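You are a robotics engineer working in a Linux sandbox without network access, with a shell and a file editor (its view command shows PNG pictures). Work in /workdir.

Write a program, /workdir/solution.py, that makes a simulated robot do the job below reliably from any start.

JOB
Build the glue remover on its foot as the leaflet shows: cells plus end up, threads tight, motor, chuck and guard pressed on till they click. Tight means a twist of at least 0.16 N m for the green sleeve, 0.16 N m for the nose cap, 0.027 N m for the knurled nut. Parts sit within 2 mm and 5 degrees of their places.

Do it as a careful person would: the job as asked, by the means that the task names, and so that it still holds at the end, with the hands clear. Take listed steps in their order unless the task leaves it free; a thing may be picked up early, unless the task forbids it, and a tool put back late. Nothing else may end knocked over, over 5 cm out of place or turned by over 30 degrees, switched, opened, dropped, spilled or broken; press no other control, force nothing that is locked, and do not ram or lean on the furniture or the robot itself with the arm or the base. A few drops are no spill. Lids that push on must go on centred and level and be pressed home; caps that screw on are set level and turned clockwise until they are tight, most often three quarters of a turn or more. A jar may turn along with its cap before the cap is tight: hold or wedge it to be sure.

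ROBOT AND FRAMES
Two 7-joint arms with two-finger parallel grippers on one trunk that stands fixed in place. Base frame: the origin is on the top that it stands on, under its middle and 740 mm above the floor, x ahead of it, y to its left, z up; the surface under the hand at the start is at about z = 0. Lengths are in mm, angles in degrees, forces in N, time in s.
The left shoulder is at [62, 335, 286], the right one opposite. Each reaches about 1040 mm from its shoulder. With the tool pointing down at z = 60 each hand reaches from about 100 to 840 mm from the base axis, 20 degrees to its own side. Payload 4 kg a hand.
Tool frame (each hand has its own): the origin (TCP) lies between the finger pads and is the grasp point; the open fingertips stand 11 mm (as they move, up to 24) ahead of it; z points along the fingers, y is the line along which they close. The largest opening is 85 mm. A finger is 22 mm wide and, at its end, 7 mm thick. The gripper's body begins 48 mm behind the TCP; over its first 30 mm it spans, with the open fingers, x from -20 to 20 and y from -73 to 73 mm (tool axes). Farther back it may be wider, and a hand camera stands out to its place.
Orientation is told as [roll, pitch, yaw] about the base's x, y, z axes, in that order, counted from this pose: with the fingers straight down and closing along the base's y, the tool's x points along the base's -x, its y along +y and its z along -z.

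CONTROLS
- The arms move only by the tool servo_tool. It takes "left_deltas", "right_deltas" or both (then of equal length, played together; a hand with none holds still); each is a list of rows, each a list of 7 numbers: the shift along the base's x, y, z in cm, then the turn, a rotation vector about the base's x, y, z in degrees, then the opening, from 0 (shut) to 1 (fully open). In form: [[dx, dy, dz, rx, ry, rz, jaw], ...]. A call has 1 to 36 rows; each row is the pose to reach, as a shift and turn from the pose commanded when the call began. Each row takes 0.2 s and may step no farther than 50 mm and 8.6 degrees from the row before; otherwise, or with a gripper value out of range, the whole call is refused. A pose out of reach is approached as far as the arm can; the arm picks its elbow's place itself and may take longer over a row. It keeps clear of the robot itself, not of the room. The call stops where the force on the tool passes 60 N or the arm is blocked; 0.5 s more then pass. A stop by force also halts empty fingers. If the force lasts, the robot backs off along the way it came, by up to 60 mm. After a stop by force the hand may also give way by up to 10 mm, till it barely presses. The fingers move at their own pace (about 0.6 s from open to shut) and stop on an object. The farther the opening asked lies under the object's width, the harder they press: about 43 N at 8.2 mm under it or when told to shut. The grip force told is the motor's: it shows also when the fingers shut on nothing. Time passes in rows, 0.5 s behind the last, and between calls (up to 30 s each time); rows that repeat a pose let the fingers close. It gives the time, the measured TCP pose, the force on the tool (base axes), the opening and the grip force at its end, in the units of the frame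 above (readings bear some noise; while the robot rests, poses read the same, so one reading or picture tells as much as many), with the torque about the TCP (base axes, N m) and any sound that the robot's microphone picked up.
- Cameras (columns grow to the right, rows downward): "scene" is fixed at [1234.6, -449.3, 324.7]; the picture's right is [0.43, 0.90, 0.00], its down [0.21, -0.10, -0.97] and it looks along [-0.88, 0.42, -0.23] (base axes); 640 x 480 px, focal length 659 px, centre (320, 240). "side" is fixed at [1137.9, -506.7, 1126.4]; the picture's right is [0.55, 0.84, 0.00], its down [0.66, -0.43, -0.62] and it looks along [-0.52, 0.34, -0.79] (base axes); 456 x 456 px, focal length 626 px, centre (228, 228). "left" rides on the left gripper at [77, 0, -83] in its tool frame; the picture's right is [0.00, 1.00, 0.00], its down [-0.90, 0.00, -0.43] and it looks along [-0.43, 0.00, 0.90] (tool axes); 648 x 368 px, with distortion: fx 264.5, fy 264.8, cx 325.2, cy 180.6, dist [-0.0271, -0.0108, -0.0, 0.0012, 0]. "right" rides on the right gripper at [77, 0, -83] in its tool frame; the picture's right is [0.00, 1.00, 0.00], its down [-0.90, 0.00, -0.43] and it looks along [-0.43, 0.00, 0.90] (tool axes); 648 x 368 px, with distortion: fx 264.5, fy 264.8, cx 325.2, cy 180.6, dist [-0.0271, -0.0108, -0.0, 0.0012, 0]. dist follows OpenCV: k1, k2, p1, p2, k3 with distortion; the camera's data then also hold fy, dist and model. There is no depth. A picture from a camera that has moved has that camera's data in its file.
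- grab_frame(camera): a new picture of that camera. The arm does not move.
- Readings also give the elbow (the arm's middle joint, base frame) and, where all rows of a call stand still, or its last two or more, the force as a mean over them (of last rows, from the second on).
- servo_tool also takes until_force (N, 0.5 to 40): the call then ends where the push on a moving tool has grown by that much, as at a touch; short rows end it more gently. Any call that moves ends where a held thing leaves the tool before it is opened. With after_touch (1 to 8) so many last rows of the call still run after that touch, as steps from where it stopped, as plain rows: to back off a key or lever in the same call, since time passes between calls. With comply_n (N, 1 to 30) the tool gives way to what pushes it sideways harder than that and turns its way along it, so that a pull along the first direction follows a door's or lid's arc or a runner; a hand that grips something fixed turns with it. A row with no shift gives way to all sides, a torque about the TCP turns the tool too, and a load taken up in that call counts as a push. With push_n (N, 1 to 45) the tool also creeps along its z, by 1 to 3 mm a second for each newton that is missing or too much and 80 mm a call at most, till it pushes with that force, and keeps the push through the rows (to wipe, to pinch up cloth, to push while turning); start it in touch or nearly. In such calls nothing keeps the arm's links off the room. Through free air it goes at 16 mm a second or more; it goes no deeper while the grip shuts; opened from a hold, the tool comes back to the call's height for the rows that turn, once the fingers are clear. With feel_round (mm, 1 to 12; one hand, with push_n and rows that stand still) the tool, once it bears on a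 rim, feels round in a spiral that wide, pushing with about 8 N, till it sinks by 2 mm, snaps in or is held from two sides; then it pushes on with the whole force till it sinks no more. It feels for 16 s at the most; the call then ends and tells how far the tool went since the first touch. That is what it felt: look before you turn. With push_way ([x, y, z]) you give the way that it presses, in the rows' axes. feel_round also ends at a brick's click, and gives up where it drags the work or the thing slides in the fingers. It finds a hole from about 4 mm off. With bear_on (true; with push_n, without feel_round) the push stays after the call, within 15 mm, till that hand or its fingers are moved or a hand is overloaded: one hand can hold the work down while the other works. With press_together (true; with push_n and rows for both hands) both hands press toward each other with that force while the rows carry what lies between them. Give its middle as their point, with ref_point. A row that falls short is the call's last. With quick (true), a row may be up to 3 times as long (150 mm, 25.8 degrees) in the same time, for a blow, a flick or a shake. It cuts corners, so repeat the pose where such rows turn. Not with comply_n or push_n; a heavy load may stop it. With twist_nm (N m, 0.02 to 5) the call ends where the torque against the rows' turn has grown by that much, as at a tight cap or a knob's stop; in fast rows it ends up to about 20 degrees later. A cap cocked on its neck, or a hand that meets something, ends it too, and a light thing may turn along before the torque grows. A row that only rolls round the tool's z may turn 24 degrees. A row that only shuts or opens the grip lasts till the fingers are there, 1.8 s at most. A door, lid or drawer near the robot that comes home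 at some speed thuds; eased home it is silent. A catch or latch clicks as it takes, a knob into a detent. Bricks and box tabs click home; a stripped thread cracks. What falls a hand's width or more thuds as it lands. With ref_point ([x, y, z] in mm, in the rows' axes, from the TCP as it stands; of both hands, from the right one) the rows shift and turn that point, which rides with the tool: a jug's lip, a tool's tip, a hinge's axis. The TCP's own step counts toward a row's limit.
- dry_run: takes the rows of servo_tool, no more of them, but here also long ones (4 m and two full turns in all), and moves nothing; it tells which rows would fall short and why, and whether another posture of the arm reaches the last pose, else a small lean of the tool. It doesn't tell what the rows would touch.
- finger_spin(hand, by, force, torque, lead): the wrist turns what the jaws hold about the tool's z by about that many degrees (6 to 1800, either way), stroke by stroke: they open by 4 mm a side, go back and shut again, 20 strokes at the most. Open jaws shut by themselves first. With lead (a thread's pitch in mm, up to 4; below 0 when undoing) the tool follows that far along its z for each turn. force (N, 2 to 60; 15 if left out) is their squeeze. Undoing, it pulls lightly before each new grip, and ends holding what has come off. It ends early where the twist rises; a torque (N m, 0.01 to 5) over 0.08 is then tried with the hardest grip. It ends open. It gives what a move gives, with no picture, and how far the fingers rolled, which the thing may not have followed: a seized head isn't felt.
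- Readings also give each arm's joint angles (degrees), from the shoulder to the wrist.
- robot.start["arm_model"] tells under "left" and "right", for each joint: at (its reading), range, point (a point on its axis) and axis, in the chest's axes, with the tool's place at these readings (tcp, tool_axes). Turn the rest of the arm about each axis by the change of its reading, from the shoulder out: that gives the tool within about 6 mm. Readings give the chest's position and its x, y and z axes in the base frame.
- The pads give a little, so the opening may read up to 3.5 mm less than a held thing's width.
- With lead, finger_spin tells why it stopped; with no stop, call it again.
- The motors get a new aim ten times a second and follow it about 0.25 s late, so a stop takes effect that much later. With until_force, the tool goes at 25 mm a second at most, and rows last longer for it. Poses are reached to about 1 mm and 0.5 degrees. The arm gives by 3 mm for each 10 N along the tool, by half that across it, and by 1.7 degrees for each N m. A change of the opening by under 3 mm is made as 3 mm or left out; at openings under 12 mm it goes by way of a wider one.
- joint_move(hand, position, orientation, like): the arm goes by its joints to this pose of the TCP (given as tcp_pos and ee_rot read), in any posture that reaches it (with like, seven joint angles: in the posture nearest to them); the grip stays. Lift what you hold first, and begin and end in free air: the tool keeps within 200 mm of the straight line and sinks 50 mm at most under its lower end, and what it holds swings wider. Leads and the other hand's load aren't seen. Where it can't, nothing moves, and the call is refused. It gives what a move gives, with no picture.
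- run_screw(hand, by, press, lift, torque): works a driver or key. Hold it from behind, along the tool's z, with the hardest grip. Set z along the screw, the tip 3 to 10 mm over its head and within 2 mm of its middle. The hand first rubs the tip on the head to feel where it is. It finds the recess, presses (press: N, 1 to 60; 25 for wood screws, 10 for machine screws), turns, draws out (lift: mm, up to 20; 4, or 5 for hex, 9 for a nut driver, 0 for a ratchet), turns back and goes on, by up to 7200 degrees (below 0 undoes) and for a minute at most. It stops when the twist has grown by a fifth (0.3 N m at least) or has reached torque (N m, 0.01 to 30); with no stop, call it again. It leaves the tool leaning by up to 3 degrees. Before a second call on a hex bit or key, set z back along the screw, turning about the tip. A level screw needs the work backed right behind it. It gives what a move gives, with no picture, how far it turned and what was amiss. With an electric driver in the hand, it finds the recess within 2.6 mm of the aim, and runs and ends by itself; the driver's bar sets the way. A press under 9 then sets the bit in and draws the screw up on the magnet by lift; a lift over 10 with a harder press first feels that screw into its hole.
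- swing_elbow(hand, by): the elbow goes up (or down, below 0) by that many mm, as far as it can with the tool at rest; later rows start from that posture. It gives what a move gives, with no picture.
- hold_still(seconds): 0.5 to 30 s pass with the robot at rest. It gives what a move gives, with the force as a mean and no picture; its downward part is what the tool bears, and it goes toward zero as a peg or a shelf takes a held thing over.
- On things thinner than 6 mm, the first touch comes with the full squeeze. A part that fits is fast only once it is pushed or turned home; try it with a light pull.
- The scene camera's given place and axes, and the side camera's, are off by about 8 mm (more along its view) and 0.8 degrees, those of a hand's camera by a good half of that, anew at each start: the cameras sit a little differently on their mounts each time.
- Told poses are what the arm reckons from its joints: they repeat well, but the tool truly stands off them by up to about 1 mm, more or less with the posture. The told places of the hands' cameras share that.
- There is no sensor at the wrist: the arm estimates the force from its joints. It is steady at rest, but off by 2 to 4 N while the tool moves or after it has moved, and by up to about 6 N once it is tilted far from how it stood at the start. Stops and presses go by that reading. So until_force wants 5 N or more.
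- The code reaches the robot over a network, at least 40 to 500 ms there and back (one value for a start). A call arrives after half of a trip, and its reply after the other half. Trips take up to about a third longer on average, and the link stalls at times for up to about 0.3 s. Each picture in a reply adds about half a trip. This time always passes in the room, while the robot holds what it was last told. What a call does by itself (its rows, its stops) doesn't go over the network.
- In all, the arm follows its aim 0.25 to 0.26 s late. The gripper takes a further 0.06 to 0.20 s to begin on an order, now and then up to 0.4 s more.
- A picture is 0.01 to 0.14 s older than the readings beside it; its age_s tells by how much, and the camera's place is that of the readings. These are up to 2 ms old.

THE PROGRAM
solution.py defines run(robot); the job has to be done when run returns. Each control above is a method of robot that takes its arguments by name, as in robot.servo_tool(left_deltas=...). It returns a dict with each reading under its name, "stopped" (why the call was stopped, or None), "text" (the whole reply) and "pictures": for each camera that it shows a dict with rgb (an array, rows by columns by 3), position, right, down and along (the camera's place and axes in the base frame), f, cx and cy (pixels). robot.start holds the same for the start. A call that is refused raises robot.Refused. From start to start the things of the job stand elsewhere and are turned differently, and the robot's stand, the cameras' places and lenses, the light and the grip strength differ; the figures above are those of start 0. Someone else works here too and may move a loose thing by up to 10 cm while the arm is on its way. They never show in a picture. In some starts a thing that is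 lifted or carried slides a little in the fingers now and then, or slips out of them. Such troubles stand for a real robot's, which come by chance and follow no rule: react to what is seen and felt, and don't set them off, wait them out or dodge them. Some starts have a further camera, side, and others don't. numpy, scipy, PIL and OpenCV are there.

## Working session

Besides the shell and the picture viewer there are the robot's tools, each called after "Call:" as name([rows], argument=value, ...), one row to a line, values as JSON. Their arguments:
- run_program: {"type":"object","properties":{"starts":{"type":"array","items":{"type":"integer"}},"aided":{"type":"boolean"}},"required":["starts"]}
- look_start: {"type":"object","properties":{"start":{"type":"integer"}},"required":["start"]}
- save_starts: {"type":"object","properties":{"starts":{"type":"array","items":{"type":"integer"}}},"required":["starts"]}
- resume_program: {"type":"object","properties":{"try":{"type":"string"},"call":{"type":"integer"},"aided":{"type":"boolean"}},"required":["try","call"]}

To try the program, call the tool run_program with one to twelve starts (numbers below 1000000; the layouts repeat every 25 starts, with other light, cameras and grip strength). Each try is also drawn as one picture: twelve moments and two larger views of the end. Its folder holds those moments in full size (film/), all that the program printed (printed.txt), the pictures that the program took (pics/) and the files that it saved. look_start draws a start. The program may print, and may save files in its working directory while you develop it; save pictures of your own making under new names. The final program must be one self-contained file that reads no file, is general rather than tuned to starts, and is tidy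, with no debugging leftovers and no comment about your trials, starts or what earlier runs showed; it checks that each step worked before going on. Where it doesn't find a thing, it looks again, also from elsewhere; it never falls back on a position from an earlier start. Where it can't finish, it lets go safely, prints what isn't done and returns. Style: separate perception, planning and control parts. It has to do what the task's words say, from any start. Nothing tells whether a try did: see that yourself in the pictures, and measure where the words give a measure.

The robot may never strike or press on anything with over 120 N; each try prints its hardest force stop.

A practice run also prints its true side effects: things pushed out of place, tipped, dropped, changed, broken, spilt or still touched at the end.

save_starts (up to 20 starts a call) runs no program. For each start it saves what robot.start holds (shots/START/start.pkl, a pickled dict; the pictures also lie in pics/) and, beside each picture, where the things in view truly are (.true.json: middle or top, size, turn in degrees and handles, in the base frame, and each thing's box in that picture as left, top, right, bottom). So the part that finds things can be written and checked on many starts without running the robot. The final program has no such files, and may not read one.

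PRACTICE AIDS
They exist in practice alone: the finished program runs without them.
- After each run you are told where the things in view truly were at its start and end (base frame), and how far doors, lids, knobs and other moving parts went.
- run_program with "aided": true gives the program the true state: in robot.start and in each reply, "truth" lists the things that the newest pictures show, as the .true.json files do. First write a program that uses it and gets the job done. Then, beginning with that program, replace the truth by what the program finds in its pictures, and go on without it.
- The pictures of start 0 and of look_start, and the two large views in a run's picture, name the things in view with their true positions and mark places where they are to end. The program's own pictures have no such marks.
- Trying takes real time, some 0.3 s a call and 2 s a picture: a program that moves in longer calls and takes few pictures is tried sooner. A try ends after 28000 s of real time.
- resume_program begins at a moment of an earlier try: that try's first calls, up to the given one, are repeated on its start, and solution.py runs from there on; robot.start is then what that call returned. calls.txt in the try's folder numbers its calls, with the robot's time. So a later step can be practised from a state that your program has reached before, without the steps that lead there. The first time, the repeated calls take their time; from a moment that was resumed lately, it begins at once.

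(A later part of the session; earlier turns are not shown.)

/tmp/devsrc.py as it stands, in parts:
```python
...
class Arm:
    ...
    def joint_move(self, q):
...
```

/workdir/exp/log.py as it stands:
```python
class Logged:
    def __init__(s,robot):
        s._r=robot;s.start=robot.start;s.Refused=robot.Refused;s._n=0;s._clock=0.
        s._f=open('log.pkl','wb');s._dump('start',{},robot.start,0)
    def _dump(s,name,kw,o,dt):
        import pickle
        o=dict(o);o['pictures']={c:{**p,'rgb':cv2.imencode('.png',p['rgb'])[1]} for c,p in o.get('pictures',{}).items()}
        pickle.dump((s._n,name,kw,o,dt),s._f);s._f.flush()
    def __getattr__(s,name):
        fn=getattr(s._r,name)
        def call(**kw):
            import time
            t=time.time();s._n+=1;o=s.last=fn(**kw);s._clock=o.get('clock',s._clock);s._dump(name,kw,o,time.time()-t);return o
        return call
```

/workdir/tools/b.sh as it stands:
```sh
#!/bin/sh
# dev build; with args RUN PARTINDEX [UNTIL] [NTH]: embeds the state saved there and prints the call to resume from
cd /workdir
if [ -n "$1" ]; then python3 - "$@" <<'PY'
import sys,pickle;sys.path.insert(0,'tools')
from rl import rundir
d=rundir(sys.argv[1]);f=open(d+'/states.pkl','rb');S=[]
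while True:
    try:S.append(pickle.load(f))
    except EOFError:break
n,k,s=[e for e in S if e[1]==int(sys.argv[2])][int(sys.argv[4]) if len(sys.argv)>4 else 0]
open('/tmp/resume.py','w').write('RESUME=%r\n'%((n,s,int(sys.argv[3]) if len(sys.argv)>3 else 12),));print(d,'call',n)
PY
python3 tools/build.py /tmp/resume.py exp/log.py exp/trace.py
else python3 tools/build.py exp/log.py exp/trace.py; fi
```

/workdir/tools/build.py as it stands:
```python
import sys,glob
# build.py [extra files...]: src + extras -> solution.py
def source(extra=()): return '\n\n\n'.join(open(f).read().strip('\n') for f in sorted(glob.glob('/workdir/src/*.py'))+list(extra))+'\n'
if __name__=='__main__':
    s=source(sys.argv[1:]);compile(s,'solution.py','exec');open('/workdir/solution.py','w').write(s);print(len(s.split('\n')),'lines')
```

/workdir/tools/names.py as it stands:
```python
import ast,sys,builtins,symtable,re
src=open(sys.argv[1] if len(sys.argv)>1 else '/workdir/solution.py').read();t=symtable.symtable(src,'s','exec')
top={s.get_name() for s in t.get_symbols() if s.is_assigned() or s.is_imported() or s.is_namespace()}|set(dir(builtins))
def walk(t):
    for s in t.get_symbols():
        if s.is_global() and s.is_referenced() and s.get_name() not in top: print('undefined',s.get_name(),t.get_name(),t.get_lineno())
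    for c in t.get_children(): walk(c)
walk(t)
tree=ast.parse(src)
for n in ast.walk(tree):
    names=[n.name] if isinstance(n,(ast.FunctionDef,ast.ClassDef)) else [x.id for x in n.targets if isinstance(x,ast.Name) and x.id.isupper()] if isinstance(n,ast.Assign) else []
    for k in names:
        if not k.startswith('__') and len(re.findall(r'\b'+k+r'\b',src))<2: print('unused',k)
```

```bash
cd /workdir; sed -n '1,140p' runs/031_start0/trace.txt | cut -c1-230
```

```text
   1      7 = joint_move(left, [0.0, -12.0, 0.0, 66.0, 0.0, 108.0, 120.0]) -> None tcp(321.9, 329.2, 587.9) F[0.3, -1.8, -1.3] w85.0  
   1      7 > calibrate(right)
   2     10   = joint_move(right, [5.94, 37.96, -31.35, 79.85, -4.09, 78.37, 117.62]) -> None tcp(421.1, -52.2, 223.2) F[0.6, -1.4, -0.6] w85.0  
   3     10   = look(right) ->   
   3     10   = fit_foot_freely((391.5, -35.6, -0.0)/ax[-0.0, 0.0, 1.0]/y0.1, [0]) -> (0.68, (393.1, -33.0, 0.6)/ax[-0.006, 0.004, 1.0]/y0.1)  
   4     14   = joint_move(right, [42.07, 31.13, 0.01, 102.44, 0.02, 46.47, 107.85]) -> None tcp(389.8, -31.1, 120.2) F[1.6, -1.1, -2.3] w85.0  
   5     14   = look(right) ->   
   5     14   = fit_foot_freely((392.8, -33.0, 0.3)/ax[0.0, 0.0, 1.0]/y-0.0, [0]) -> (0.73, (394.9, -33.6, -5.6)/ax[-0.003, -0.015, 1.0]/y0.0)  
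   6     22   = joint_move(right, [40.51, 32.53, 0.01, 100.43, -0.09, 46.89, -10.58]) -> None tcp(406.2, -31.6, 116.6) F[0.1, -2.5, 0.2] w85.0  
   7     22   = look(right) ->   
   7     22   = fit_foot_freely((398.6, -35.7, 0.3)/ax[0.0, 0.0, 1.0]/y0.1, [0]) -> (0.71, (399.0, -34.7, -1.8)/ax[-0.005, -0.008, 1.0]/y0.1)  
   8     30   = joint_move(right, [39.94, 31.23, 0.02, 102.98, 0.28, 45.81, -130.21]) -> None tcp(399.5, -45.2, 116.7) F[-0.6, -0.6, 0.9] w85.0  
   9     30   = look(right) ->   
   9     30   = fit_foot_freely((399.4, -35.3, 0.3)/ax[0.0, 0.0, 1.0]/y0.0, [0]) -> (0.73, (399.6, -34.7, -1.9)/ax[0.003, 0.016, 1.0]/y0.1)  
  10     42   = joint_move(right, [54.79, 37.34, 0.02, 95.18, 17.83, 55.93, 53.99]) -> None tcp(382.2, -6.7, 111.0) F[-1.2, -1.5, 0.7] w85.0  
  11     42   = look(right) ->   
  11     42   = fit_foot_freely((399.5, -35.2, 0.3)/ax[0.0, 0.0, 1.0]/y-0.0, [0]) -> (0.69, (399.8, -35.5, -0.5)/ax[0.005, -0.013, 1.0]/y-0.2)  
  12     47   = joint_move(right, [40.55, 32.65, 0.01, 100.16, -0.11, 46.98, -10.7]) -> None tcp(407.4, -30.5, 116.9) F[0.0, -0.6, -0.8] w85.0  
  13     47   = look(right) ->   
  13     47   = fit_foot_freely((399.5, -35.2, 0.3)/ax[0.0, 0.0, 1.0]/y0.1, [0]) -> (0.71, (399.3, -35.3, -1.3)/ax[-0.014, -0.014, 1.0]/y0.3)  
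  13     47 < calibrate -> None mount (0.6, 5.8, 4.0) [-0.2, 0.15, -0.13] foot (399.5, -35.2, 0.3)/ax[0.0, 0.0, 1.0]/y0.1 [7.3s]
  13     47 > survey()
  14     52   = joint_move(right, [60.81, 21.49, -8.0, 109.37, 10.67, 51.1, -58.69]) -> None tcp(236.1, 12.5, 165.3) F[0.6, -0.1, -0.1] w85.0  
  15     54   = joint_move(right, [87.82, 4.65, 12.08, 115.63, -0.8, 54.96, -88.12]) -> None tcp(137.1, -5.3, 238.7) F[0.0, -0.7, -1.8] w85.0  
  16     58   = joint_move(right, [108.05, 2.26, 0.15, 127.6, 18.01, 70.65, -147.23]) -> None tcp(95.7, -151.8, 225.9) F[-0.5, -1.7, -0.9] w85.0  
  17     58   = look(right) ->   
  18     61   = joint_move(right, [64.07, 14.03, -0.35, 100.09, 20.93, 85.69, -151.41]) -> None tcp(284.8, -113.3, 292.8) F[-0.3, -1.1, -0.2] w85.0  
  19     63   = joint_move(right, [43.73, 27.87, 0.05, 91.24, 18.62, 79.75, -140.31]) -> None tcp(400.3, -137.7, 225.4) F[-0.3, -0.7, 0.3] w85.0  
  20     63   = look(right) ->   
  21     68   = joint_move(right, [27.03, 36.22, 0.0, 76.31, 26.07, 55.64, -69.92]) -> None tcp(656.1, -150.0, 225.1) F[-0.8, -0.5, -0.1] w85.0  
  22     68   = look(right) ->   
  23     70   = joint_move(right, [41.41, 46.4, -0.02, 56.69, 19.57, 58.56, -49.22]) -> None tcp(650.8, 76.9, 225.7) F[0.2, -1.8, 0.4] w85.0  
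  24     70   = look(right) ->   
  25     74   = joint_move(right, [58.2, 17.17, -0.02, 108.44, 21.77, 33.3, -44.51]) -> None tcp(374.3, 60.9, 225.1) F[-0.8, -0.9, -0.4] w85.0  
  26     74   = look(right) ->   
  27     77   = joint_move(right, [94.56, 3.12, 0.12, 126.66, 27.75, 31.56, -56.11]) -> None tcp(104.7, 50.7, 226.1) F[0.8, -0.9, 2.0] w85.0  
  28     77   = look(right) ->   
  28     77   = search(green sleeve, [6], arr(343, 685, 3)) -> 0.66 (224.3, -29.8, 23.4)/ax[-0.18, -0.984, -0.0]/y81.8 
  28     77   = search(rod guard, [6], arr(343, 685, 3)) -> 0.68 (433.4, 15.5, 11.0)/ax[0.356, 0.935, 0.0]/y71.3 [2.3s]
  28     77   = search(nose cap, [6], arr(343, 685, 3)) -> 0.66 (315.8, 134.2, 0.3)/ax[0.0, 0.0, 1.0]/y0.1 
  28     77   = search(motor cup, [6], arr(343, 685, 3)) -> 0.60 (150.5, -142.7, 0.3)/ax[0.0, 0.0, 1.0]/y-55.1 
  28     77   = search(motor, [6], arr(343, 685, 3)) -> 0.47 (450.8, -94.0, 14.2)/ax[-0.929, -0.37, -0.0]/y20.3 [2.2s]
  28     77   = search(contact bridge, [6], arr(343, 685, 3)) -> 0.66 (87.1, 157.7, 0.3)/ax[0.0, -0.0, 1.0]/y36.7 
  28     77   = search(round board, [6], arr(343, 685, 3)) -> 0.96 (548.8, -14.2, 25.3)/ax[-0.003, 0.004, 1.0]/y-10.9 
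  28     77   = search(first cell, [6], arr(343, 685, 3)) -> 0.65 (348.7, 24.5, 0.3)/ax[-0.0, -0.0, 1.0]/y0.1 [2.3s]
  28     77   = search(second cell, [6], arr(343, 685, 3)) -> 0.62 (305.1, -208.8, 0.3)/ax[-0.0, -0.0, 1.0]/y0.1 [2.4s]
  28     77   = search(brass chuck, [6], arr(343, 685, 3)) -> 0.45 (742.7, -119.2, 6.1)/ax[0.554, 0.832, -0.0]/y-120.7 [1.8s]
  28     77   = search(knurled nut, [6], arr(343, 685, 3)) -> 0.49 (331.4, 71.2, 0.3)/ax[0.0, -0.0, 1.0]/y0.1 [1.9s]
  28     77   = search(steel rod, [6], arr(343, 685, 3)) -> 0.53 (705.2, -40.4, 3.3)/ax[0.001, 0.001, 1.0]/y-10.8 
  28     77 < survey -> None 
              green sleeve (224.3, -29.8, 23.4)/ax[-0.18, -0.984, -0.0]/y81.8
              rod guard (433.4, 15.5, 11.0)/ax[0.356, 0.935, 0.0]/y71.3
              nose cap (315.8, 134.2, 0.3)/ax[0.0, 0.0, 1.0]/y0.1
              motor cup (150.5, -142.7, 0.3)/ax[0.0, 0.0, 1.0]/y-55.1
              motor (450.8, -94.0, 14.2)/ax[-0.929, -0.37, -0.0]/y20.3
              contact bridge (87.1, 157.7, 0.3)/ax[0.0, -0.0, 1.0]/y36.7
              round board (548.8, -14.2, 25.3)/ax[-0.003, 0.004, 1.0]/y-10.9
              first cell (348.7, 24.5, 0.3)/ax[-0.0, -0.0, 1.0]/y0.1
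              second cell (305.1, -208.8, 0.3)/ax[-0.0, -0.0, 1.0]/y0.1
              brass chuck (742.7, -119.2, 6.1)/ax[0.554, 0.832, -0.0]/y-120.7
              knurled nut (331.4, 71.2, 0.3)/ax[0.0, -0.0, 1.0]/y0.1
              steel rod (705.2, -40.4, 3.3)/ax[0.001, 0.001, 1.0]/y-10.8
              block (622.7, -28.2, 0.3)/ax[-0.0, 0.0, 1.0]/y169.2 leaflet (374.0, 289.0, 0.3)/ax[0.0, 0.0, 1.0]/y1.7 [19.8s]
  28     77 > clear_round_foot()
  28     77   > examine(motor)
  29    100     = joint_move(right, [22.83, 28.21, -0.08, 125.51, -36.86, 16.2, -108.53]) -> None tcp(415.4, -121.4, 77.9) F[1.5, -0.3, 1.0] w85.0  
  30    100     = look(right) ->   
  31    104     = joint_move(right, [29.82, 32.72, 1.96, 97.88, -14.05, 58.32, -53.06]) -> None tcp(403.8, -74.1, 133.9) F[0.5, -1.0, -1.8] w85.0  
  32    107     = joint_move(right, [25.4, 43.92, 0.03, 89.0, -7.97, 62.07, -20.98]) -> None tcp(444.1, -104.0, 77.9) F[0.5, -0.6, -1.0] w85.0  
  33    107     = look(right) ->   
  33    107     = search(motor, [2], arr(70, 70, 3), (450.8, -94.0, 14.2)/ax[-0.929, -0.37, -0.0]/y20.3) -> 0.62 (450.7, -94.6, 14.1)/ax[-0.928, -0.373, 0.0]/y-156.4 
  33    107     = tell_ends(motor, [2]) -> 0.31  
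  33    107     = search(green sleeve, [2], arr(150, 150, 3)) -> 0.00 None 
  33    107   < examine -> True (450.7, -94.6, 14.1)/ax[-0.928, -0.373, 0.0]/y-157.6 [2.5s]
  33    107   > move_aside(motor)
  33    107     > take(motor, Carry(1.54 right w27.7 open[31.7, 41.7] grasp(-16.8, 0.0, 26.0)/ax[1.0, -0.0, -0.0]/y-151.1 goal(538.3, -204.9, 14.2)/ax[-1.0, 0.0, 0.0]/y180.0 above[31, 33, 0, 107, 0, 40, -10] over[15, 36, 0, 99, 0,
  34    117       = joint_move(right, [26.67, 38.64, -7.93, 95.27, -0.49, 52.11, -23.09]) -> None tcp(432.5, -65.1, 93.1) F[-0.5, -0.4, -0.8] w85.0  
  35    119       = joint_move(right, [31.35, 32.63, -0.06, 107.06, 0.05, 40.32, -9.59]) -> None tcp(426.9, -104.4, 90.6) F[0.6, -2.4, -1.2] w85.0  
  36    120       = play(right, [3], 31.70) -> None tcp(426.8, -104.4, 90.5) F[0.6, -2.3, -1.2] w32.0  
  37    123       = play(right, [8], None, until_force=9) -> None tcp(426.8, -104.1, 53.0) F[-0.3, -1.2, 0.7] w32.0  
  38    123       = look(right) ->   
  39    124       = play(right, [1], None) -> None tcp(425.7, -104.3, 49.0) F[1.4, -1.6, 0.7] w32.0  
  40    125       = play(right, [2]) -> None tcp(425.9, -104.2, 49.3) F[1.3, -1.7, 0.7] w32.0  
  41    126       = play(right, [2]) -> None tcp(426.8, -103.9, 49.1) F[0.6, -1.1, -0.7] w32.0  
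  42    127       = play(right, [2]) -> None tcp(426.8, -104.0, 49.0) F[0.7, -1.0, -0.7] w32.0  
  43    129       = play(right, [7], None, until_force=7) -> None tcp(426.4, -104.7, 30.8) F[-0.1, -0.8, -1.1] w32.0  
  44    130       = play(right, [3], 0) -> None tcp(426.4, -104.7, 31.0) F[-0.1, -1.4, -0.4] w27.7  
  45    130       = look(right) ->   
  45    130       = fit_gripped(motor, (450.4, -94.4, 14.1)/ax[-0.927, -0.374, -0.0]/y21.7, [1]) -> (26.9, -0.4, 16.2)/ax[-1.0, 0.004, 0.008]/y18.9  
  46    132       = play(right, [4], None) -> None tcp(426.6, -104.1, 39.0) F[0.5, -1.3, -0.9] w27.7  
  47    134       = play(right, [5], None) -> None tcp(426.1, -104.3, 91.5) F[-0.4, -1.6, -2.1] w27.7  
  47    134     < take -> None held (26.9, -0.4, 16.2)/ax[-1.0, 0.004, 0.008]/y18.9 planned (26.0, -0.0, 16.8)/ax[-1.0, -0.0, -0.0]/y151.1 
  47    134     > set_down((538.3, -204.9, 14.2)/ax[-1.0, 0.0, 0.0]/y180.0, [15.21, 36.3, -0.05, 99.28, 0.04, 44.43, -15.3], 41.70)
  48    135       = joint_move(right, [15.21, 36.3, -0.05, 99.28, 0.04, 44.43, -15.3]) -> None tcp(512.4, -205.2, 90.4) F[1.0, -0.8, -0.5] w27.7  
  49    135       = look(right) ->   
  49    135       = fit_held(motor, (26.9, -0.4, 16.2)/ax[-1.0, 0.004, 0.008]/y18.9) -> (26.9, -0.4, 16.2)/ax[-1.0, 0.004, 0.008]/y18.9  
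  50    139       = play(right, [12], None, until_force=9) -> None tcp(511.6, -205.8, 35.3) F[1.1, -1.0, -0.8] w27.7  
  51    141       = play(right, [9], None, until_force=5) -> stopped in row 7 (right hand): the force on the tool changed by as much as was asked; the commanded pose now lies on the row's line, as far along as the tool got tcp(511
  52    143       = play(right, [3], 41.70) -> None tcp(511.7, -205.2, 31.1) F[1.2, -0.7, 1.4] w42.1  
  53    144       = play(right, [6], None) -> None tcp(511.6, -205.2, 61.2) F[1.6, -0.7, -1.2] w42.1  
  53    144   < move_aside -> True  [7.6s]
  53    144 ===== first cell
  53    144 > build_next()
  53    144   > place(first cell)
  53    144     > find(first cell)
  53    144       > examine(first cell)
  54    146         = play(right, [3], None) -> None tcp(511.4, -205.5, 96.0) F[0.0, -1.9, 0.6] w42.1  
  55    148         = play(right, [3], 85.00) -> None tcp(511.5, -205.5, 96.3) F[1.4, -1.4, 0.4] w85.0  
  56    150         = joint_move(right, [50.65, 35.78, 0.0, 102.13, -0.05, 41.88, -20.87]) -> None tcp(348.4, 25.5, 84.1) F[0.9, -1.4, 0.7] w85.0  
  57    150         = look(right) ->   
  58    156         = joint_move(right, [55.14, 28.85, 1.07, 101.13, 2.48, 50.54, 57.37]) -> None tcp(326.7, 22.6, 142.6) F[0.1, -2.2, 1.3] w85.0  
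  59    158         = joint_move(right, [50.62, 35.8, 0.0, 102.08, -0.26, 42.25, 99.32]) -> None tcp(347.2, 24.3, 84.0) F[-0.9, -2.2, 0.1] w85.0  
  60    158         = look(right) ->   
  60    158         = search(first cell, [2], arr(70, 70, 3), (348.7, 24.5, 0.3)/ax[-0.0, -0.0, 1.0]/y0.1) -> 0.72 (348.7, 24.2, 0.3)/ax[0.0, -0.0, 1.0]/y0.1 
  60    158         = tell_ends(first cell, [2]) -> 0.31  
  60    158         = search(green sleeve, [2], arr(150, 150, 3)) -> 0.69 (224.1, -30.3, 23.3)/ax[-0.174, -0.985, 0.0]/y-100.9 
  60    158       < examine -> True (348.7, 24.2, 0.3)/ax[0.0, -0.0, 1.0]/y0.1 [2.5s]
  60    158     = plan_toward_seat(first cell, [2], True) -> (Carry(0.14 right w17.7 open[31.7, 31.7] grasp(0.0, 0.0, 42.0)/ax[0.0, 0.0, -1.0]/y150.0 goal(389.8, -35.2, 18.3)/ax[0.0, 0.0, 1.0]/y0.1 above[51, 34, 0, 101, 0, 45, 99]
  60    158     > take(first cell, Carry(0.14 right w17.7 open[31.7, 31.7] grasp(0.0, 0.0, 42.0)/ax[0.0, 0.0, -1.0]/y150.0 goal(389.8, -35.2, 18.3)/ax[0.0, 0.0, 1.0]/y0.1 above[51, 34, 0, 101, 0, 45, 99] over[42, 33, 0, 104, 0, 42
  61    162       = joint_move(right, [50.59, 33.98, -0.05, 101.2, 0.04, 44.83, 99.46]) -> None tcp(348.7, 24.1, 102.2) F[1.3, -1.4, -1.2] w85.0  
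  62    163       = play(right, [3], 31.70) -> None tcp(348.9, 24.3, 102.3) F[1.4, -1.3, -1.0] w32.0  
  63    166       = play(right, [8], None, until_force=9) -> None tcp(348.8, 24.4, 63.9) F[-0.5, -1.4, 0.7] w32.0  
  64    166       = look(right) ->   
  65    168       = play(right, [8], None, until_force=7) -> None tcp(348.4, 23.9, 42.5) F[1.1, -2.2, 0.2] w32.0  
  66    170       = play(right, [3], 0) -> None tcp(348.4, 24.0, 42.4) F[0.9, -2.4, 0.3] w17.9  
  67    170       = look(right) ->   
  67    170       = fit_gripped(first cell, (348.5, 24.1, 0.2)/ax[0.0, -0.0, 1.0]/y0.1, [3]) -> (0.3, -0.3, 41.8)/ax[-0.001, -0.0, -1.0]/y150.1  
  68    172       = play(right, [4], None) -> None tcp(348.6, 24.3, 50.4) F[-0.2, -0.5, -0.3] w17.9  
  69    173       = play(right, [5], None) -> None tcp(348.3, 24.3, 102.5) F[-0.6, -1.6, -1.7] w17.9  
  69    173     < take -> None held (0.3, -0.3, 41.8)/ax[-0.001, -0.0, -1.0]/y150.1 planned (0.0, 0.0, 42.0)/ax[0.0, 0.0, -1.0]/y150.0 
  69    173     > insert()
  70    174       = joint_move(right, [41.56, 33.16, -0.03, 104.43, 0.03, 42.42, 108.51]) -> None tcp(390.1, -35.4, 96.5) F[-1.0, -1.0, -2.0] w17.9  
  71    176       = play(right, [2], None) -> None tcp(389.9, -35.4, 93.2) F[-0.6, -0.5, -1.2] w17.9  
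  72    176       = look(right) ->   
  72    176       = fit_held(first cell, (0.3, -0.3, 41.8)/ax[-0.001, -0.0, -1.0]/y150.1) -> (0.3, -0.3, 41.8)/ax[-0.001, -0.0, -1.0]/y150.1  
  72    176       = misplacement(others=[1]) -> [0.13, -0.26, 0.03]  
  73    178       = play(right, [4], None, until_force=9) -> None tcp(390.1, -35.2, 75.1) F[0.9, -0.6, 0.3] w17.9  
  73    178       > _feel_in((390.0, -35.5, 18.4)/ax[0.0, 0.0, 1.0]/y0.1)
  74    179         = play(right, [2]) -> None tcp(390.2, -35.1, 75.6) F[1.0, -0.6, 0.4] w17.9  
  75    183         = play(right, [19], None, until_force=6) -> stopped in row 19 (right hand): the force on the tool changed by as much as was asked; the commanded pose now lies on the row's line, as far along as the tool got tcp
```

```bash
cd /workdir && cat > tools/t.sh <<'EOF'
#!/bin/sh
# t.sh RUN_START FROM TO [all]: compact trace
f=$(ls -d /workdir/runs/$(printf %03d ${1%_*})_start${1#*_})/trace.txt
awk -v a=${2:-0} -v b=${3:-99999} '$1+0>=a && $1+0<=b' $f | { if [ -z "$4" ]; then grep -v -e '= joint_move.*None tcp' -e '= look' -e '> find' -e '> examine' -e '> inspect' -e '> place' -e '> build_next' -e '= misplacement'; else cat; fi; } | sed -E 's/stopped in row ([0-9]+) \([a-z]+ hand\): the force on the tool changed.*tool got/TOUCH\1/; s/ -> None//; s/, None//; s/ +/ /g; s/ax\[-?0.0, -?0.0, 1.0\]/up/g; s/, /,/g; s/(right|left),//; s/until_force/uf/; s/,push_way=\[3\]//; s/,arr\([0-9,]*\)//; s/(plan_toward_seat\([^)]*\)) -> .*, ?(True|False)\)/\1 \2/' | cut -c1-${W:-210}
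EOF
chmod +x tools/t.sh; tools/t.sh 31_0 74 330
```

```text
 74 179 = play([2]) tcp(390.2,-35.1,75.6) F[1.0,-0.6,0.4] w17.9 
 75 183 = play([19],uf=6) -> TOUCH19 tcp(390.2,-34.9,60.2) F[-0.1,0.5,1.5] w17.9 
 76 185 = play([6],push_n=8.40) tcp(390.3,-34.8,60.2) F[-2.6,-0.4,7.8] w17.9 
 76 185 < _feel_in -> True 
 77 187 = play([3],31.70) tcp(390.3,-34.9,60.2) F[0.4,-0.3,1.1] w31.6 
 78 188 = play([5]) tcp(391.0,-34.9,87.2) F[-0.3,-1.7,0.3] w31.6 
 79 190 = play([3]) tcp(390.9,-35.6,122.2) F[-1.3,-1.3,-0.6] w31.6 
 80 192 = play([3],85.00) tcp(390.9,-35.6,121.9) F[-1.2,-1.3,-0.7] w85.0 
 86 201 = measure(first cell,[2],[18.0,20.5,23.0]) -> (0.57,(389.4,-35.2,18.0)/ax[0.021,-0.006,1.0]/y0.1) 
 86 201 < inspect -> True (-10.2,-0.0,17.7)/ax[0.021,-0.006,1.0]/y0.0 
 86 201 ===== second cell
 92 212 = search(second cell,[2],(305.1,-208.8,0.3)/up/y0.1) -> 0.74 (305.2,-208.9,0.3)/up/y0.1 
 92 212 = tell_ends(second cell,[2]) -> 0.11 
 92 212 < examine -> True (305.2,-208.9,0.3)/up/y0.1 
 92 212 = plan_toward_seat(second cell,[2],True) True 
 92 212 > take(second cell,Carry(1.44 right w17.7 open[31.7,31.7] grasp(0.0,0.0,42.0)/ax[0.0,0.0,-1.0]/y-30.0 goal(409.2,-35.2,18.3)/up/y30.1 above[26,17,0,134,0,28,-56] over[40,32,0,100,0,48,-40]))
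 94 217 = play([3],31.70) tcp(305.6,-208.9,102.5) F[0.5,-1.2,-1.0] w31.6 
 95 219 = play([8],uf=9) tcp(305.1,-208.9,63.7) F[-0.3,0.1,-0.9] w31.6 
 97 222 = play([8],uf=7) tcp(304.9,-209.1,42.6) F[0.0,-0.5,0.3] w31.6 
 98 223 = play([3],0) tcp(304.9,-209.2,42.6) F[-0.1,-0.7,0.5] w18.3 
 99 223 = fit_gripped(second cell,(305.2,-209.2,0.3)/up/y0.1,[0]) -> (0.4,-0.4,41.7)/ax[0.003,0.003,-1.0]/y-29.8 
 100 225 = play([4]) tcp(305.2,-208.6,50.1) F[0.3,-1.5,-1.1] w18.3 
 101 227 = play([5]) tcp(305.2,-209.0,102.6) F[-1.2,0.2,0.2] w18.3 
 101 227 < take held (0.4,-0.4,41.7)/ax[0.003,0.003,-1.0]/y-29.8 planned (0.0,0.0,42.0)/ax[0.0,0.0,-1.0]/y-30.0 
 101 227 > insert()
 104 231 = play([2]) tcp(409.0,-35.6,116.8) F[-0.2,-0.8,0.3] w17.9 
 105 231 = fit_held(second cell,(0.4,-0.4,41.7)/ax[0.003,0.003,-1.0]/y-29.8) -> (0.4,-0.4,41.7)/ax[0.003,0.003,-1.0]/y-29.8 
 106 233 = play([4],uf=9) tcp(408.6,-35.5,99.0) F[-0.1,-1.2,2.0] w17.9 
 106 233 > _feel_in((409.1,-35.2,18.3)/up/y30.1)
 107 235 = play([4],uf=6) tcp(408.9,-35.5,86.6) F[1.0,-1.0,0.3] w17.9 
 108 238 = play([15],uf=6) -> TOUCH15 tcp(409.5,-35.2,60.4) F[1.7,0.0,1.7] w17.9 
 109 240 = play([6],push_n=8.30) tcp(409.4,-35.1,60.3) F[2.1,-0.3,7.1] w17.9 
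 109 240 < _feel_in -> True 
 110 242 = play([3],31.70) tcp(409.4,-35.1,60.3) F[0.0,-0.8,-0.2] w31.6 
 111 244 = play([5]) tcp(408.6,-35.9,87.0) F[-0.3,0.7,-0.4] w31.6 
 112 245 = play([3]) tcp(408.2,-35.7,122.0) F[0.2,-1.6,-0.4] w31.6 
 113 247 = play([3],85.00) tcp(408.1,-35.7,121.9) F[0.0,-1.6,-0.6] w84.6 
 119 255 = measure(second cell,[2],[18.0,20.5,23.0]) -> (0.66,(409.1,-35.0,17.8)/ax[0.005,-0.006,1.0]/y0.1) 
 119 255 < inspect -> True (9.5,0.2,17.5)/ax[0.005,-0.006,1.0]/y-0.0 
 119 255 ===== contact bridge
 126 270 = search(contact bridge,[2],(87.1,157.7,0.3)/up/y36.7) -> 0.71 (87.3,157.6,0.3)/up/y36.2 
 126 270 = tell_ends(contact bridge,[2]) -> 1.00 
 126 270 < examine -> True (87.3,157.6,0.3)/up/y36.2 [1.7s]
 126 270 = plan_toward_seat(contact bridge,[2],True) True 
 126 270 > take(contact bridge,Carry(1.06 right w39.4 open[53.4,53.4] grasp(0.0,0.0,23.6)/ax[0.0,0.0,-1.0]/y135.0 goal(399.5,-35.2,49.3)/up/y0.1 above[87,39,0,96,0,46,85] over[41,33,0,103,0,44,94]))
 128 276 = play([3],53.40) tcp(87.0,157.4,83.2) F[0.2,-2.1,0.9] w53.8 
 129 278 = play([8],uf=9) tcp(86.9,157.4,44.8) F[0.0,-0.9,0.7] w53.8 
 131 281 = play([8],uf=7) tcp(87.1,158.3,23.7) F[0.0,-0.3,1.1] w53.8 
 132 282 = play([3],0) tcp(87.1,158.0,23.6) F[0.0,-0.7,1.2] w39.4 
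 133 282 = fit_gripped(contact bridge,(87.3,157.9,0.3)/up/y36.2,[0]) -> (-0.1,-0.5,23.2)/ax[-0.002,-0.0,-1.0]/y135.0 
 134 284 = play([4]) tcp(86.9,157.7,32.0) F[-0.4,-2.0,-1.4] w39.4 
 135 286 = play([5]) tcp(87.5,157.7,84.8) F[1.3,-0.5,-0.2] w39.4 
 135 286 < take held (-0.1,-0.5,23.2)/ax[-0.002,-0.0,-1.0]/y135.0 planned (0.0,0.0,23.6)/ax[0.0,0.0,-1.0]/y135.0 
 135 286 > insert()
 138 291 = play([2]) tcp(399.6,-34.7,98.1) F[-0.8,-2.7,0.8] w39.4 
 139 291 = fit_held(contact bridge,(-0.1,-0.5,23.2)/ax[-0.002,-0.0,-1.0]/y135.0) -> (-0.1,-0.5,23.2)/ax[-0.002,-0.0,-1.0]/y135.0 
 140 293 = play([4],uf=9) tcp(399.8,-34.9,79.7) F[0.7,-0.1,-0.5] w39.4 
 140 293 > _feel_in((399.3,-35.1,49.2)/up/y0.1)
 141 294 = play([2]) tcp(399.8,-34.9,79.8) F[0.8,0.0,-0.7] w39.4 
 142 295 = play([2]) tcp(398.4,-34.4,79.6) F[-0.4,-0.5,0.0] w39.4 
 143 296 = play([2]) tcp(399.3,-34.9,79.7) F[-0.1,-1.1,-0.9] w39.4 
 144 299 = play([11],uf=6) -> TOUCH11 tcp(399.6,-34.1,72.3) F[0.7,-1.8,0.7] w39.4 
 145 301 = play([6],push_n=7.10) tcp(399.7,-34.2,72.3) F[-0.5,-3.1,6.7] w39.4 
 145 301 < _feel_in -> True 
 146 303 = play([3],53.40) tcp(399.6,-34.3,72.3) F[0.6,-1.7,0.5] w53.4 
 147 304 = play([5]) tcp(400.3,-34.2,99.3) F[-0.3,-0.3,-0.4] w53.4 
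 148 306 = play([3],85.00) tcp(400.2,-34.2,98.8) F[-0.4,-0.2,-0.4] w85.0 
 153 314 = measure(contact bridge,[2],[49.0,51.5]) -> (0.64,(400.1,-35.2,49.1)/ax[-0.004,-0.001,1.0]/y0.2) 
 153 314 < inspect -> True (0.6,0.0,48.7)/ax[-0.004,-0.0,1.0]/y0.0 
 153 314 ===== round board
 157 324 = search(round board,[2],(548.8,-14.2,25.3)/ax[-0.003,0.004,1.0]/y-10.9) -> 1.02 (548.5,-14.1,25.3)/ax[-0.001,0.004,1.0]/y-10.7 
 157 324 = tell_ends(round board,[2]) -> 1.00 
 157 324 < examine -> True (548.5,-14.1,25.3)/ax[-0.001,0.004,1.0]/y-10.7 
 157 324 = plan_toward_seat(round board,[2],False) True 
 157 324 > take(round board,Carry(1.66 right w39.0 open[53.0,53.0] grasp(0.0,0.0,20.4)/ax[0.0,0.0,-1.0]/y-45.0 goal(400.0,-35.2,60.8)/up/y0.2 above[33,47,0,72,0,60,-89] over[41,28,0,99,0,53,-86]))
 159 328 = play([3],53.00) tcp(548.6,-14.3,106.0) F[-0.4,-1.9,0.5] w53.0 
 160 331 = play([8],uf=9) tcp(548.3,-13.9,67.6) F[0.2,-0.6,0.9] w53.0 
 162 334 = play([8],uf=7) tcp(548.2,-14.4,45.7) F[0.0,-2.3,0.2] w53.0 
 163 335 = play([3],0) tcp(548.3,-14.3,46.0) F[-0.1,-2.3,0.5] w37.8 
 164 335 = fit_gripped(round board,(548.4,-14.1,25.3)/ax[0.002,-0.002,1.0]/y-10.7,[1]) -> (0.2,-0.4,20.1)/ax[0.003,-0.001,-1.0]/y-44.8 
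 165 337 = play([4]) tcp(548.2,-14.3,53.5) F[-0.6,-0.7,-1.0] w37.8 
 166 338 = play([5]) tcp(548.5,-13.9,106.1) F[1.5,-0.5,-0.3] w37.8 
 166 338 < take held (0.2,-0.4,20.1)/ax[0.003,-0.001,-1.0]/y-44.8 planned (0.0,0.0,20.4)/ax[0.0,0.0,-1.0]/y-45.0 
 166 338 > insert()
 168 343 = play([8]) tcp(399.0,-35.4,106.5) F[-0.4,-1.7,-0.4] w37.8 
 169 343 = fit_held(round board,(0.2,-0.4,20.1)/ax[0.003,-0.001,-1.0]/y-44.8) -> (0.2,-0.4,20.1)/ax[0.003,-0.001,-1.0]/y-44.8 
 170 345 = play([4],uf=9) tcp(399.1,-35.4,88.7) F[-0.4,-2.1,0.4] w37.8 
 170 345 > _feel_in((400.0,-35.4,60.5)/up/y0.2)
 171 346 = play([2]) tcp(399.9,-35.9,88.4) F[0.4,-1.4,-0.3] w37.8 
 172 347 = play([2]) tcp(399.9,-35.8,88.5) F[0.5,-1.5,-0.3] w37.8 
 173 348 = play([2]) tcp(399.0,-35.3,88.6) F[0.4,-0.6,-0.3] w37.8 
 174 351 = play([15],uf=6) -> TOUCH14 tcp(399.3,-34.8,78.9) F[-1.1,-2.5,1.5] w37.8 
 175 353 = play([6],push_n=7.70) tcp(399.8,-34.4,78.5) F[-1.0,-2.5,8.9] w37.8 
 175 353 < _feel_in -> True 
 176 355 = play([3],53.00) tcp(399.7,-34.4,78.8) F[-0.1,-1.1,-0.2] w53.4 
 177 357 = play([5]) tcp(399.4,-35.1,104.7) F[0.5,-2.5,-0.6] w53.4 
 178 359 = play([3],85.00) tcp(399.4,-35.1,104.7) F[0.6,-2.6,-0.6] w85.0 
 182 366 = measure(round board,[2],[57.0,59.5,62.0]) -> (0.69,(399.3,-35.5,57.7)/ax[-0.006,-0.007,1.0]/y-0.2) 
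 182 366 < inspect -> True (-0.3,-0.3,57.3)/ax[-0.006,-0.007,1.0]/y-0.3 
 182 366 ===== motor cup
 189 376 = search(motor cup,[2],(150.5,-142.7,0.3)/up/y-55.1) -> 0.63 (151.5,-142.1,0.3)/up/y-91.2 
 189 376 = tell_ends(motor cup,[2]) -> 1.00 
 189 376 < examine -> True (151.5,-142.1,0.3)/up/y-91.2 [1.6s]
 189 376 = plan_toward_seat(motor cup,[2],True) True [4.4s]
 189 376 > take(motor cup,Carry(2.83 right w38.8 open[52.8,52.8] grasp(-3.0,1.8,27.0)/ax[0.268,-0.155,-0.951]/y-30.0 goal(400.0,-35.2,58.9)/up/y-179.8 above[32,32,-41,130,23,46,149] over[30,37,0,94,-18,59,131])
 193 392 = play([3],52.80) tcp(153.1,-138.8,86.6) F[-0.1,-1.5,0.0] w53.0 
 194 395 = play([8],uf=9) tcp(152.7,-139.4,48.3) F[1.2,-1.1,0.4] w53.0 
 196 397 = play([8],uf=7) tcp(152.2,-139.1,27.0) F[-0.9,-1.7,1.2] w53.0 
 197 399 = play([3],0) tcp(152.9,-139.3,27.2) F[0.2,-1.2,1.8] w39.4 
 198 399 = fit_gripped(motor cup,(151.0,-142.2,0.4)/up/y-91.2,[1]) -> (-5.0,-0.5,26.1)/ax[0.313,-0.001,-0.95]/y-31.4 
 199 401 = play([4]) tcp(152.8,-138.8,35.2) F[-0.2,-1.7,-0.2] w39.4 
 200 402 = play([5]) tcp(152.7,-138.8,87.3) F[-0.5,-2.1,0.1] w39.4 
 200 402 < take held (-5.0,-0.5,26.1)/ax[0.313,-0.001,-0.95]/y-31.4 planned (-5.0,0.0,26.7)/ax[0.309,0.0,-0.951]/y-31.3 
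 200 402 > insert()
 204 409 = play([2]) tcp(402.7,-36.4,113.0) F[1.5,-1.4,1.3] w39.4 
 205 409 = fit_held(motor cup,(-5.0,-0.5,26.1)/ax[0.313,-0.001,-0.95]/y-31.4) -> (-5.0,-0.5,26.1)/ax[0.313,-0.001,-0.95]/y-31.4 
 206 411 = play([4],uf=9) tcp(401.7,-36.1,94.1) F[0.4,0.5,-0.1] w39.4 
 206 411 > _feel_in((399.0,-34.5,58.4)/up/y-179.8)
 207 412 = play([2]) tcp(401.8,-35.3,94.5) F[0.6,-0.4,0.7] w39.4 
 208 413 = play([2]) tcp(401.9,-35.3,94.6) F[0.5,-0.5,0.7] w39.4 
 209 414 = play([2]) tcp(403.1,-36.0,94.4) F[1.9,-1.7,0.6] w39.4 
 210 418 = play([13],uf=6) -> TOUCH13 tcp(402.9,-36.1,85.3) F[0.9,-0.9,0.6] w39.4 
 211 420 = play([6],push_n=8.60) tcp(403.0,-35.9,85.3) F[-0.8,-2.3,8.6] w39.4 
 211 420 < _feel_in -> True 
 212 421 = play([3],52.80) tcp(403.1,-36.1,85.3) F[0.0,-0.2,0.1] w52.6 
 213 423 = play([5]) tcp(402.6,-35.9,111.5) F[-0.3,-1.1,-0.1] w52.6 
 214 425 = play([3],85.00) tcp(402.5,-35.9,111.2) F[-0.3,-1.1,-0.2] w84.6 
 219 434 = measure(motor cup,[2],[58.6,61.1]) -> (0.67,(400.2,-34.9,59.3)/ax[0.004,-0.013,1.0]/y-0.2) 
 219 434 < inspect -> True (0.7,0.2,59.0)/ax[0.004,-0.013,1.0]/y-0.3 
 219 434 ===== motor
 225 446 = search(motor,[2],(538.5,-204.8,14.2)/ax[-1.0,0.0,0.0]/y180.0) -> 0.57 (537.9,-209.6,14.1)/ax[-1.0,0.006,-0.0]/y-0.6 
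 225 446 = tell_ends(motor,[2]) -> 0.24 
 225 446 < examine -> True (537.9,-209.6,14.1)/ax[-1.0,0.006,-0.0]/y-0.5 
 225 446 = plan_toward_seat(motor,[2],True) True 
 225 446 > take(motor,Carry(2.72 right w27.7 open[41.7,41.7] grasp(-18.4,0.0,31.5)/ax[0.978,-0.0,-0.208]/y-0.0 goal(400.2,-35.1,67.3)/up/y120.1 above[15,31,-3,113,13,26,151] over[-22,72,-41,92,-31,67,136]))
 228 454 = play([3],41.70) tcp(506.4,-209.8,92.6) F[0.7,-2.1,-2.1] w42.5 
 229 457 = play([8],uf=9) tcp(506.2,-209.1,54.9) F[-0.3,-0.1,1.1] w42.5 
 231 459 = play([8],uf=7) tcp(506.6,-209.2,32.6) F[-1.2,-0.9,0.0] w42.5 
 232 461 = play([3],0) tcp(506.5,-209.2,32.6) F[-1.2,-1.0,0.4] w27.7 
 233 461 = fit_gripped(motor,(537.7,-209.4,14.1)/ax[-1.0,0.005,-0.0]/y-0.4,[0]) -> (-26.9,-0.4,24.5)/ax[0.978,0.008,-0.209]/y-0.8 
 234 463 = play([4]) tcp(505.8,-209.1,40.7) F[-0.4,-0.7,-1.9] w27.7 
 235 464 = play([5]) tcp(505.7,-209.4,92.7) F[-1.3,-0.4,0.2] w27.7 
 235 464 < take held (-26.9,-0.4,24.5)/ax[0.978,0.008,-0.209]/y-0.8 planned (-27.0,0.0,24.5)/ax[0.978,0.0,-0.208]/y-0.0 
 235 464 > insert()
 239 472 = play([2]) tcp(409.8,-51.0,127.9) F[2.1,0.1,-1.0] w27.7 
 240 472 = fit_held(motor,(-26.9,-0.4,24.5)/ax[0.978,0.008,-0.209]/y-0.8) -> (-26.9,-0.4,24.5)/ax[0.978,0.008,-0.209]/y-0.8 
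 241 474 = play([4],uf=9) tcp(409.8,-52.5,110.0) F[2.3,0.8,-1.8] w27.7 
 241 474 > _feel_in((400.6,-35.9,67.2)/up/y120.1)
 242 476 = play([2]) tcp(410.0,-51.1,109.7) F[0.5,0.7,-1.8] w27.7 
 243 477 = play([2]) tcp(409.6,-52.4,109.2) F[1.3,0.4,-0.9] w27.7 
 244 478 = play([2]) tcp(410.0,-51.2,109.4) F[2.4,-0.2,-1.3] w27.7 
 245 481 = play([15],uf=6) -> TOUCH15 tcp(409.5,-51.1,99.0) F[1.1,0.1,1.9] w27.7 
 246 483 = play([6],push_n=6.70) tcp(409.5,-51.0,98.9) F[1.1,-0.1,5.5] w27.7 
 246 483 < _feel_in -> True 
 247 485 = play([3],41.70) tcp(409.5,-51.1,99.0) F[1.0,0.0,0.6] w42.5 
 248 487 = play([5]) tcp(410.2,-51.2,126.0) F[2.4,-0.5,-0.5] w42.5 
 249 488 = play([3]) tcp(409.2,-50.9,160.8) F[1.6,0.2,-0.4] w42.5 
 250 490 = play([3],85.00) tcp(409.3,-51.0,161.3) F[1.9,-0.6,-0.8] w85.0 
 257 502 = measure(motor,[2],[66.0,68.5,71.0]) -> (0.46,(400.1,-34.6,68.1)/ax[-0.006,-0.013,1.0]/y0.1) 
 257 502 < inspect -> True (0.5,0.6,67.8)/ax[-0.006,-0.013,1.0]/y-0.0 
 257 502 > click(motor)
 257 502 > _stand_over(motor,37.60,14.00,14.00,40)
 257 502 = plan_stand([12],48.79,[2],40) -> (7,[40.74,26.53,0.01,97.08,-0.01,56.4,-10.75]) 
 260 508 = play([3],14.00) tcp(399.9,-35.1,178.7) F[0.3,-2.3,-0.7] w13.7 
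 262 511 = play([9],uf=9) tcp(400.3,-35.1,134.2) F[-0.4,-0.7,1.7] w13.7 
 262 511 < _stand_over -> (400.5,-34.9,129.4)/ax[0.0,0.0,-1.0]/y30.0 
 263 514 = play([12],uf=5) -> TOUCH10 tcp(401.0,-34.4,129.3) F[-0.5,-0.7,2.2] w13.7 
 264 515 = play([3]) tcp(401.0,-34.7,129.2) F[-0.7,-0.8,4.4] w13.7 
 265 516 = play([3]) tcp(400.9,-34.5,129.1) F[-0.4,-1.2,7.8] w13.7 
 266 517 = play([3]) tcp(400.9,-34.4,129.0) F[-0.8,-1.1,11.5] w13.7 
 267 518 = play([3]) tcp(401.1,-34.2,128.8) F[-1.2,-1.3,15.0] w13.7 
 268 520 = play([3]) tcp(401.0,-34.1,129.0) F[-1.3,-1.0,18.5] w13.7 
 269 521 = play([3]) tcp(401.0,-34.4,129.0) F[-0.8,-0.7,20.2] w13.7 
 270 522 = play([3]) tcp(401.1,-34.5,128.8) F[-1.2,-1.0,23.7] w13.7 
 271 523 = play([3]) tcp(400.7,-34.4,127.8) F[-0.3,-0.2,25.4] w13.7 snap 
 272 526 = play([7]) tcp(399.9,-35.7,159.3) F[-0.5,-1.1,0.9] w13.7 
 273 528 = play([3],85.00) tcp(400.0,-35.3,159.5) F[0.3,-1.7,1.2] w85.0 
 277 534 = measure(motor,[2],[66.0,68.5,71.0]) -> (0.47,(400.2,-34.5,66.8)/ax[-0.006,-0.01,1.0]/y0.1) 
 277 534 < inspect -> True (0.6,0.7,66.5)/ax[-0.006,-0.01,1.0]/y-0.0 
 277 534 ===== green sleeve
 283 543 = search(green sleeve,[2],(224.1,-30.3,23.3)/ax[-0.174,-0.985,0.0]/y-100.9) -> 0.63 (224.3,-29.8,23.3)/ax[-0.18,-0.984,0.0]/y-100.8 
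 283 543 = tell_ends(green sleeve,[2]) -> 0.14 
 283 543 < examine -> True (224.3,-29.8,23.3)/ax[-0.18,-0.984,0.0]/y-100.7 [1.6s]
 283 543 = plan_toward_seat(green sleeve,[2],True) True [2.8s]
 283 543 > take(green sleeve,Carry(4.60 right w46.1 open[60.1,60.1] grasp(-13.4,0.0,40.0)/ax[1.0,-0.0,-0.0]/y-0.0 goal(399.5,-35.2,27.3)/up/y120.1 above[22,29,-48,128,38,37,161] over[-22,73,-41,92,-40,76,139]))
 287 557 = play([3],60.10) tcp(216.9,-69.1,96.4) F[1.3,-1.4,0.6] w60.5 
 288 560 = play([8],uf=9) tcp(217.0,-69.1,58.9) F[-0.5,-0.4,-0.4] w60.5 
 290 562 = play([8],uf=7) tcp(216.2,-70.0,37.0) F[-0.8,-2.6,-0.9] w60.5 
 291 564 = play([3],0) tcp(216.2,-70.0,37.2) F[-0.8,-2.8,-0.9] w46.0 
 292 564 = fit_gripped(green sleeve,(223.9,-30.2,23.4)/ax[-0.179,-0.984,0.0]/y-100.6,[0]) -> (-40.7,-0.3,12.8)/ax[1.0,-0.0,0.004]/y169.0 
 293 565 = play([4]) tcp(216.6,-69.6,45.0) F[-0.8,-0.7,-2.3] w46.0 
 294 567 = play([5]) tcp(216.3,-69.7,97.1) F[1.5,0.2,-1.5] w46.0 
 294 567 < take held (-40.7,-0.3,12.8)/ax[1.0,-0.0,0.004]/y169.0 planned (-40.0,0.0,13.4)/ax[1.0,0.0,-0.0]/y-28.9 
 294 567 > insert()
 297 574 = play([2]) tcp(406.7,-46.0,186.0) F[2.2,-0.8,0.2] w46.0 
 298 574 = fit_held(green sleeve,(-40.7,-0.3,12.8)/ax[1.0,-0.0,0.004]/y169.0) -> (-40.7,-0.3,12.8)/ax[1.0,-0.0,0.004]/y169.0 
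 299 576 = play([4],uf=9) tcp(406.4,-46.2,168.1) F[2.7,-0.5,-0.6] w46.0 
 299 576 > _feel_in((399.5,-35.2,27.3)/up/y120.1)
 300 579 = play([13],uf=6) tcp(406.4,-46.1,119.9) F[2.3,-0.3,-0.6] w46.0 
 301 586 = play([30],uf=6) -> TOUCH29 tcp(406.6,-46.6,68.0) F[1.9,0.1,1.1] w46.0 
 302 587 = play([6],push_n=7.40) tcp(406.6,-46.6,67.9) F[2.7,-1.4,6.9] w46.0 
 302 587 < _feel_in -> True 
 303 589 = play([3],60.10) tcp(406.6,-46.6,67.9) F[1.3,-0.3,0.2] w60.1 
 304 591 = play([5]) tcp(406.5,-46.0,94.3) F[2.9,0.7,-0.7] w60.1 
 305 593 = play([3]) tcp(406.0,-46.4,129.4) F[2.2,-0.6,-1.9] w60.1 
 306 594 = play([3]) tcp(405.9,-46.1,164.1) F[1.0,0.1,-0.8] w60.1 
 314 610 = measure(green sleeve,[2],[22.0,24.5,27.0,29.5,32.0]) -> (0.56,(399.8,-34.9,26.7)/ax[-0.001,-0.006,1.0]/y0.1) 
 314 610 < inspect -> True (0.3,0.3,26.4)/ax[-0.001,-0.006,1.0]/y-0.0 [3.0s]
 314 610 > screw(green sleeve)
 314 610 > _stand_over(green sleeve,64.00,46.10,58.10,90)
 314 610 = plan_stand([12],62.51,[2],90) -> (7,[40.71,26.83,-0.0,97.49,0.0,55.69,-10.74]) 
 317 615 = play([3],58.10) tcp(399.7,-35.0,174.0) F[0.1,0.0,-0.2] w60.1 
 319 619 = play([12],uf=9) tcp(399.6,-35.1,116.9) F[0.1,-1.2,-0.6] w60.1 
 319 619 < _stand_over -> (399.9,-35.2,111.8)/ax[0.0,0.0,-1.0]/y30.0 
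 320 620 = play([3],uf=8) tcp(399.3,-35.4,111.8) F[-0.1,-1.4,1.3] w60.1 
 321 657 = spin(540,(1.70,20,0.35,64.00)) -> (540.00,False) tcp(399.9,-34.8,110.6) F[-0.7,-0.8,-0.4] w67.9 
 322 703 = spin(540,(1.70,20,0.35,64.00)) -> (540.00,False) tcp(399.9,-34.7,108.4) F[0.2,-0.3,-1.3] w67.9 
 323 724 = spin(540,(1.70,20,0.35,64.00)) -> (1.00,True) tcp(399.8,-34.7,108.4) F[-0.8,-1.0,-0.6] w68.6 
 324 736 = spin(540,(1.70,20,0.35,64.00)) -> (2.00,True) tcp(399.6,-34.8,108.5) F[0.4,-1.1,0.9] w68.2 
 325 738 = play([5]) tcp(399.6,-35.1,138.8) F[0.6,-0.5,-0.4] w68.2 
 325 738 < screw -> True 
 326 740 = play([3]) tcp(400.0,-34.8,173.9) F[0.9,-0.7,-0.9] w68.2 
```

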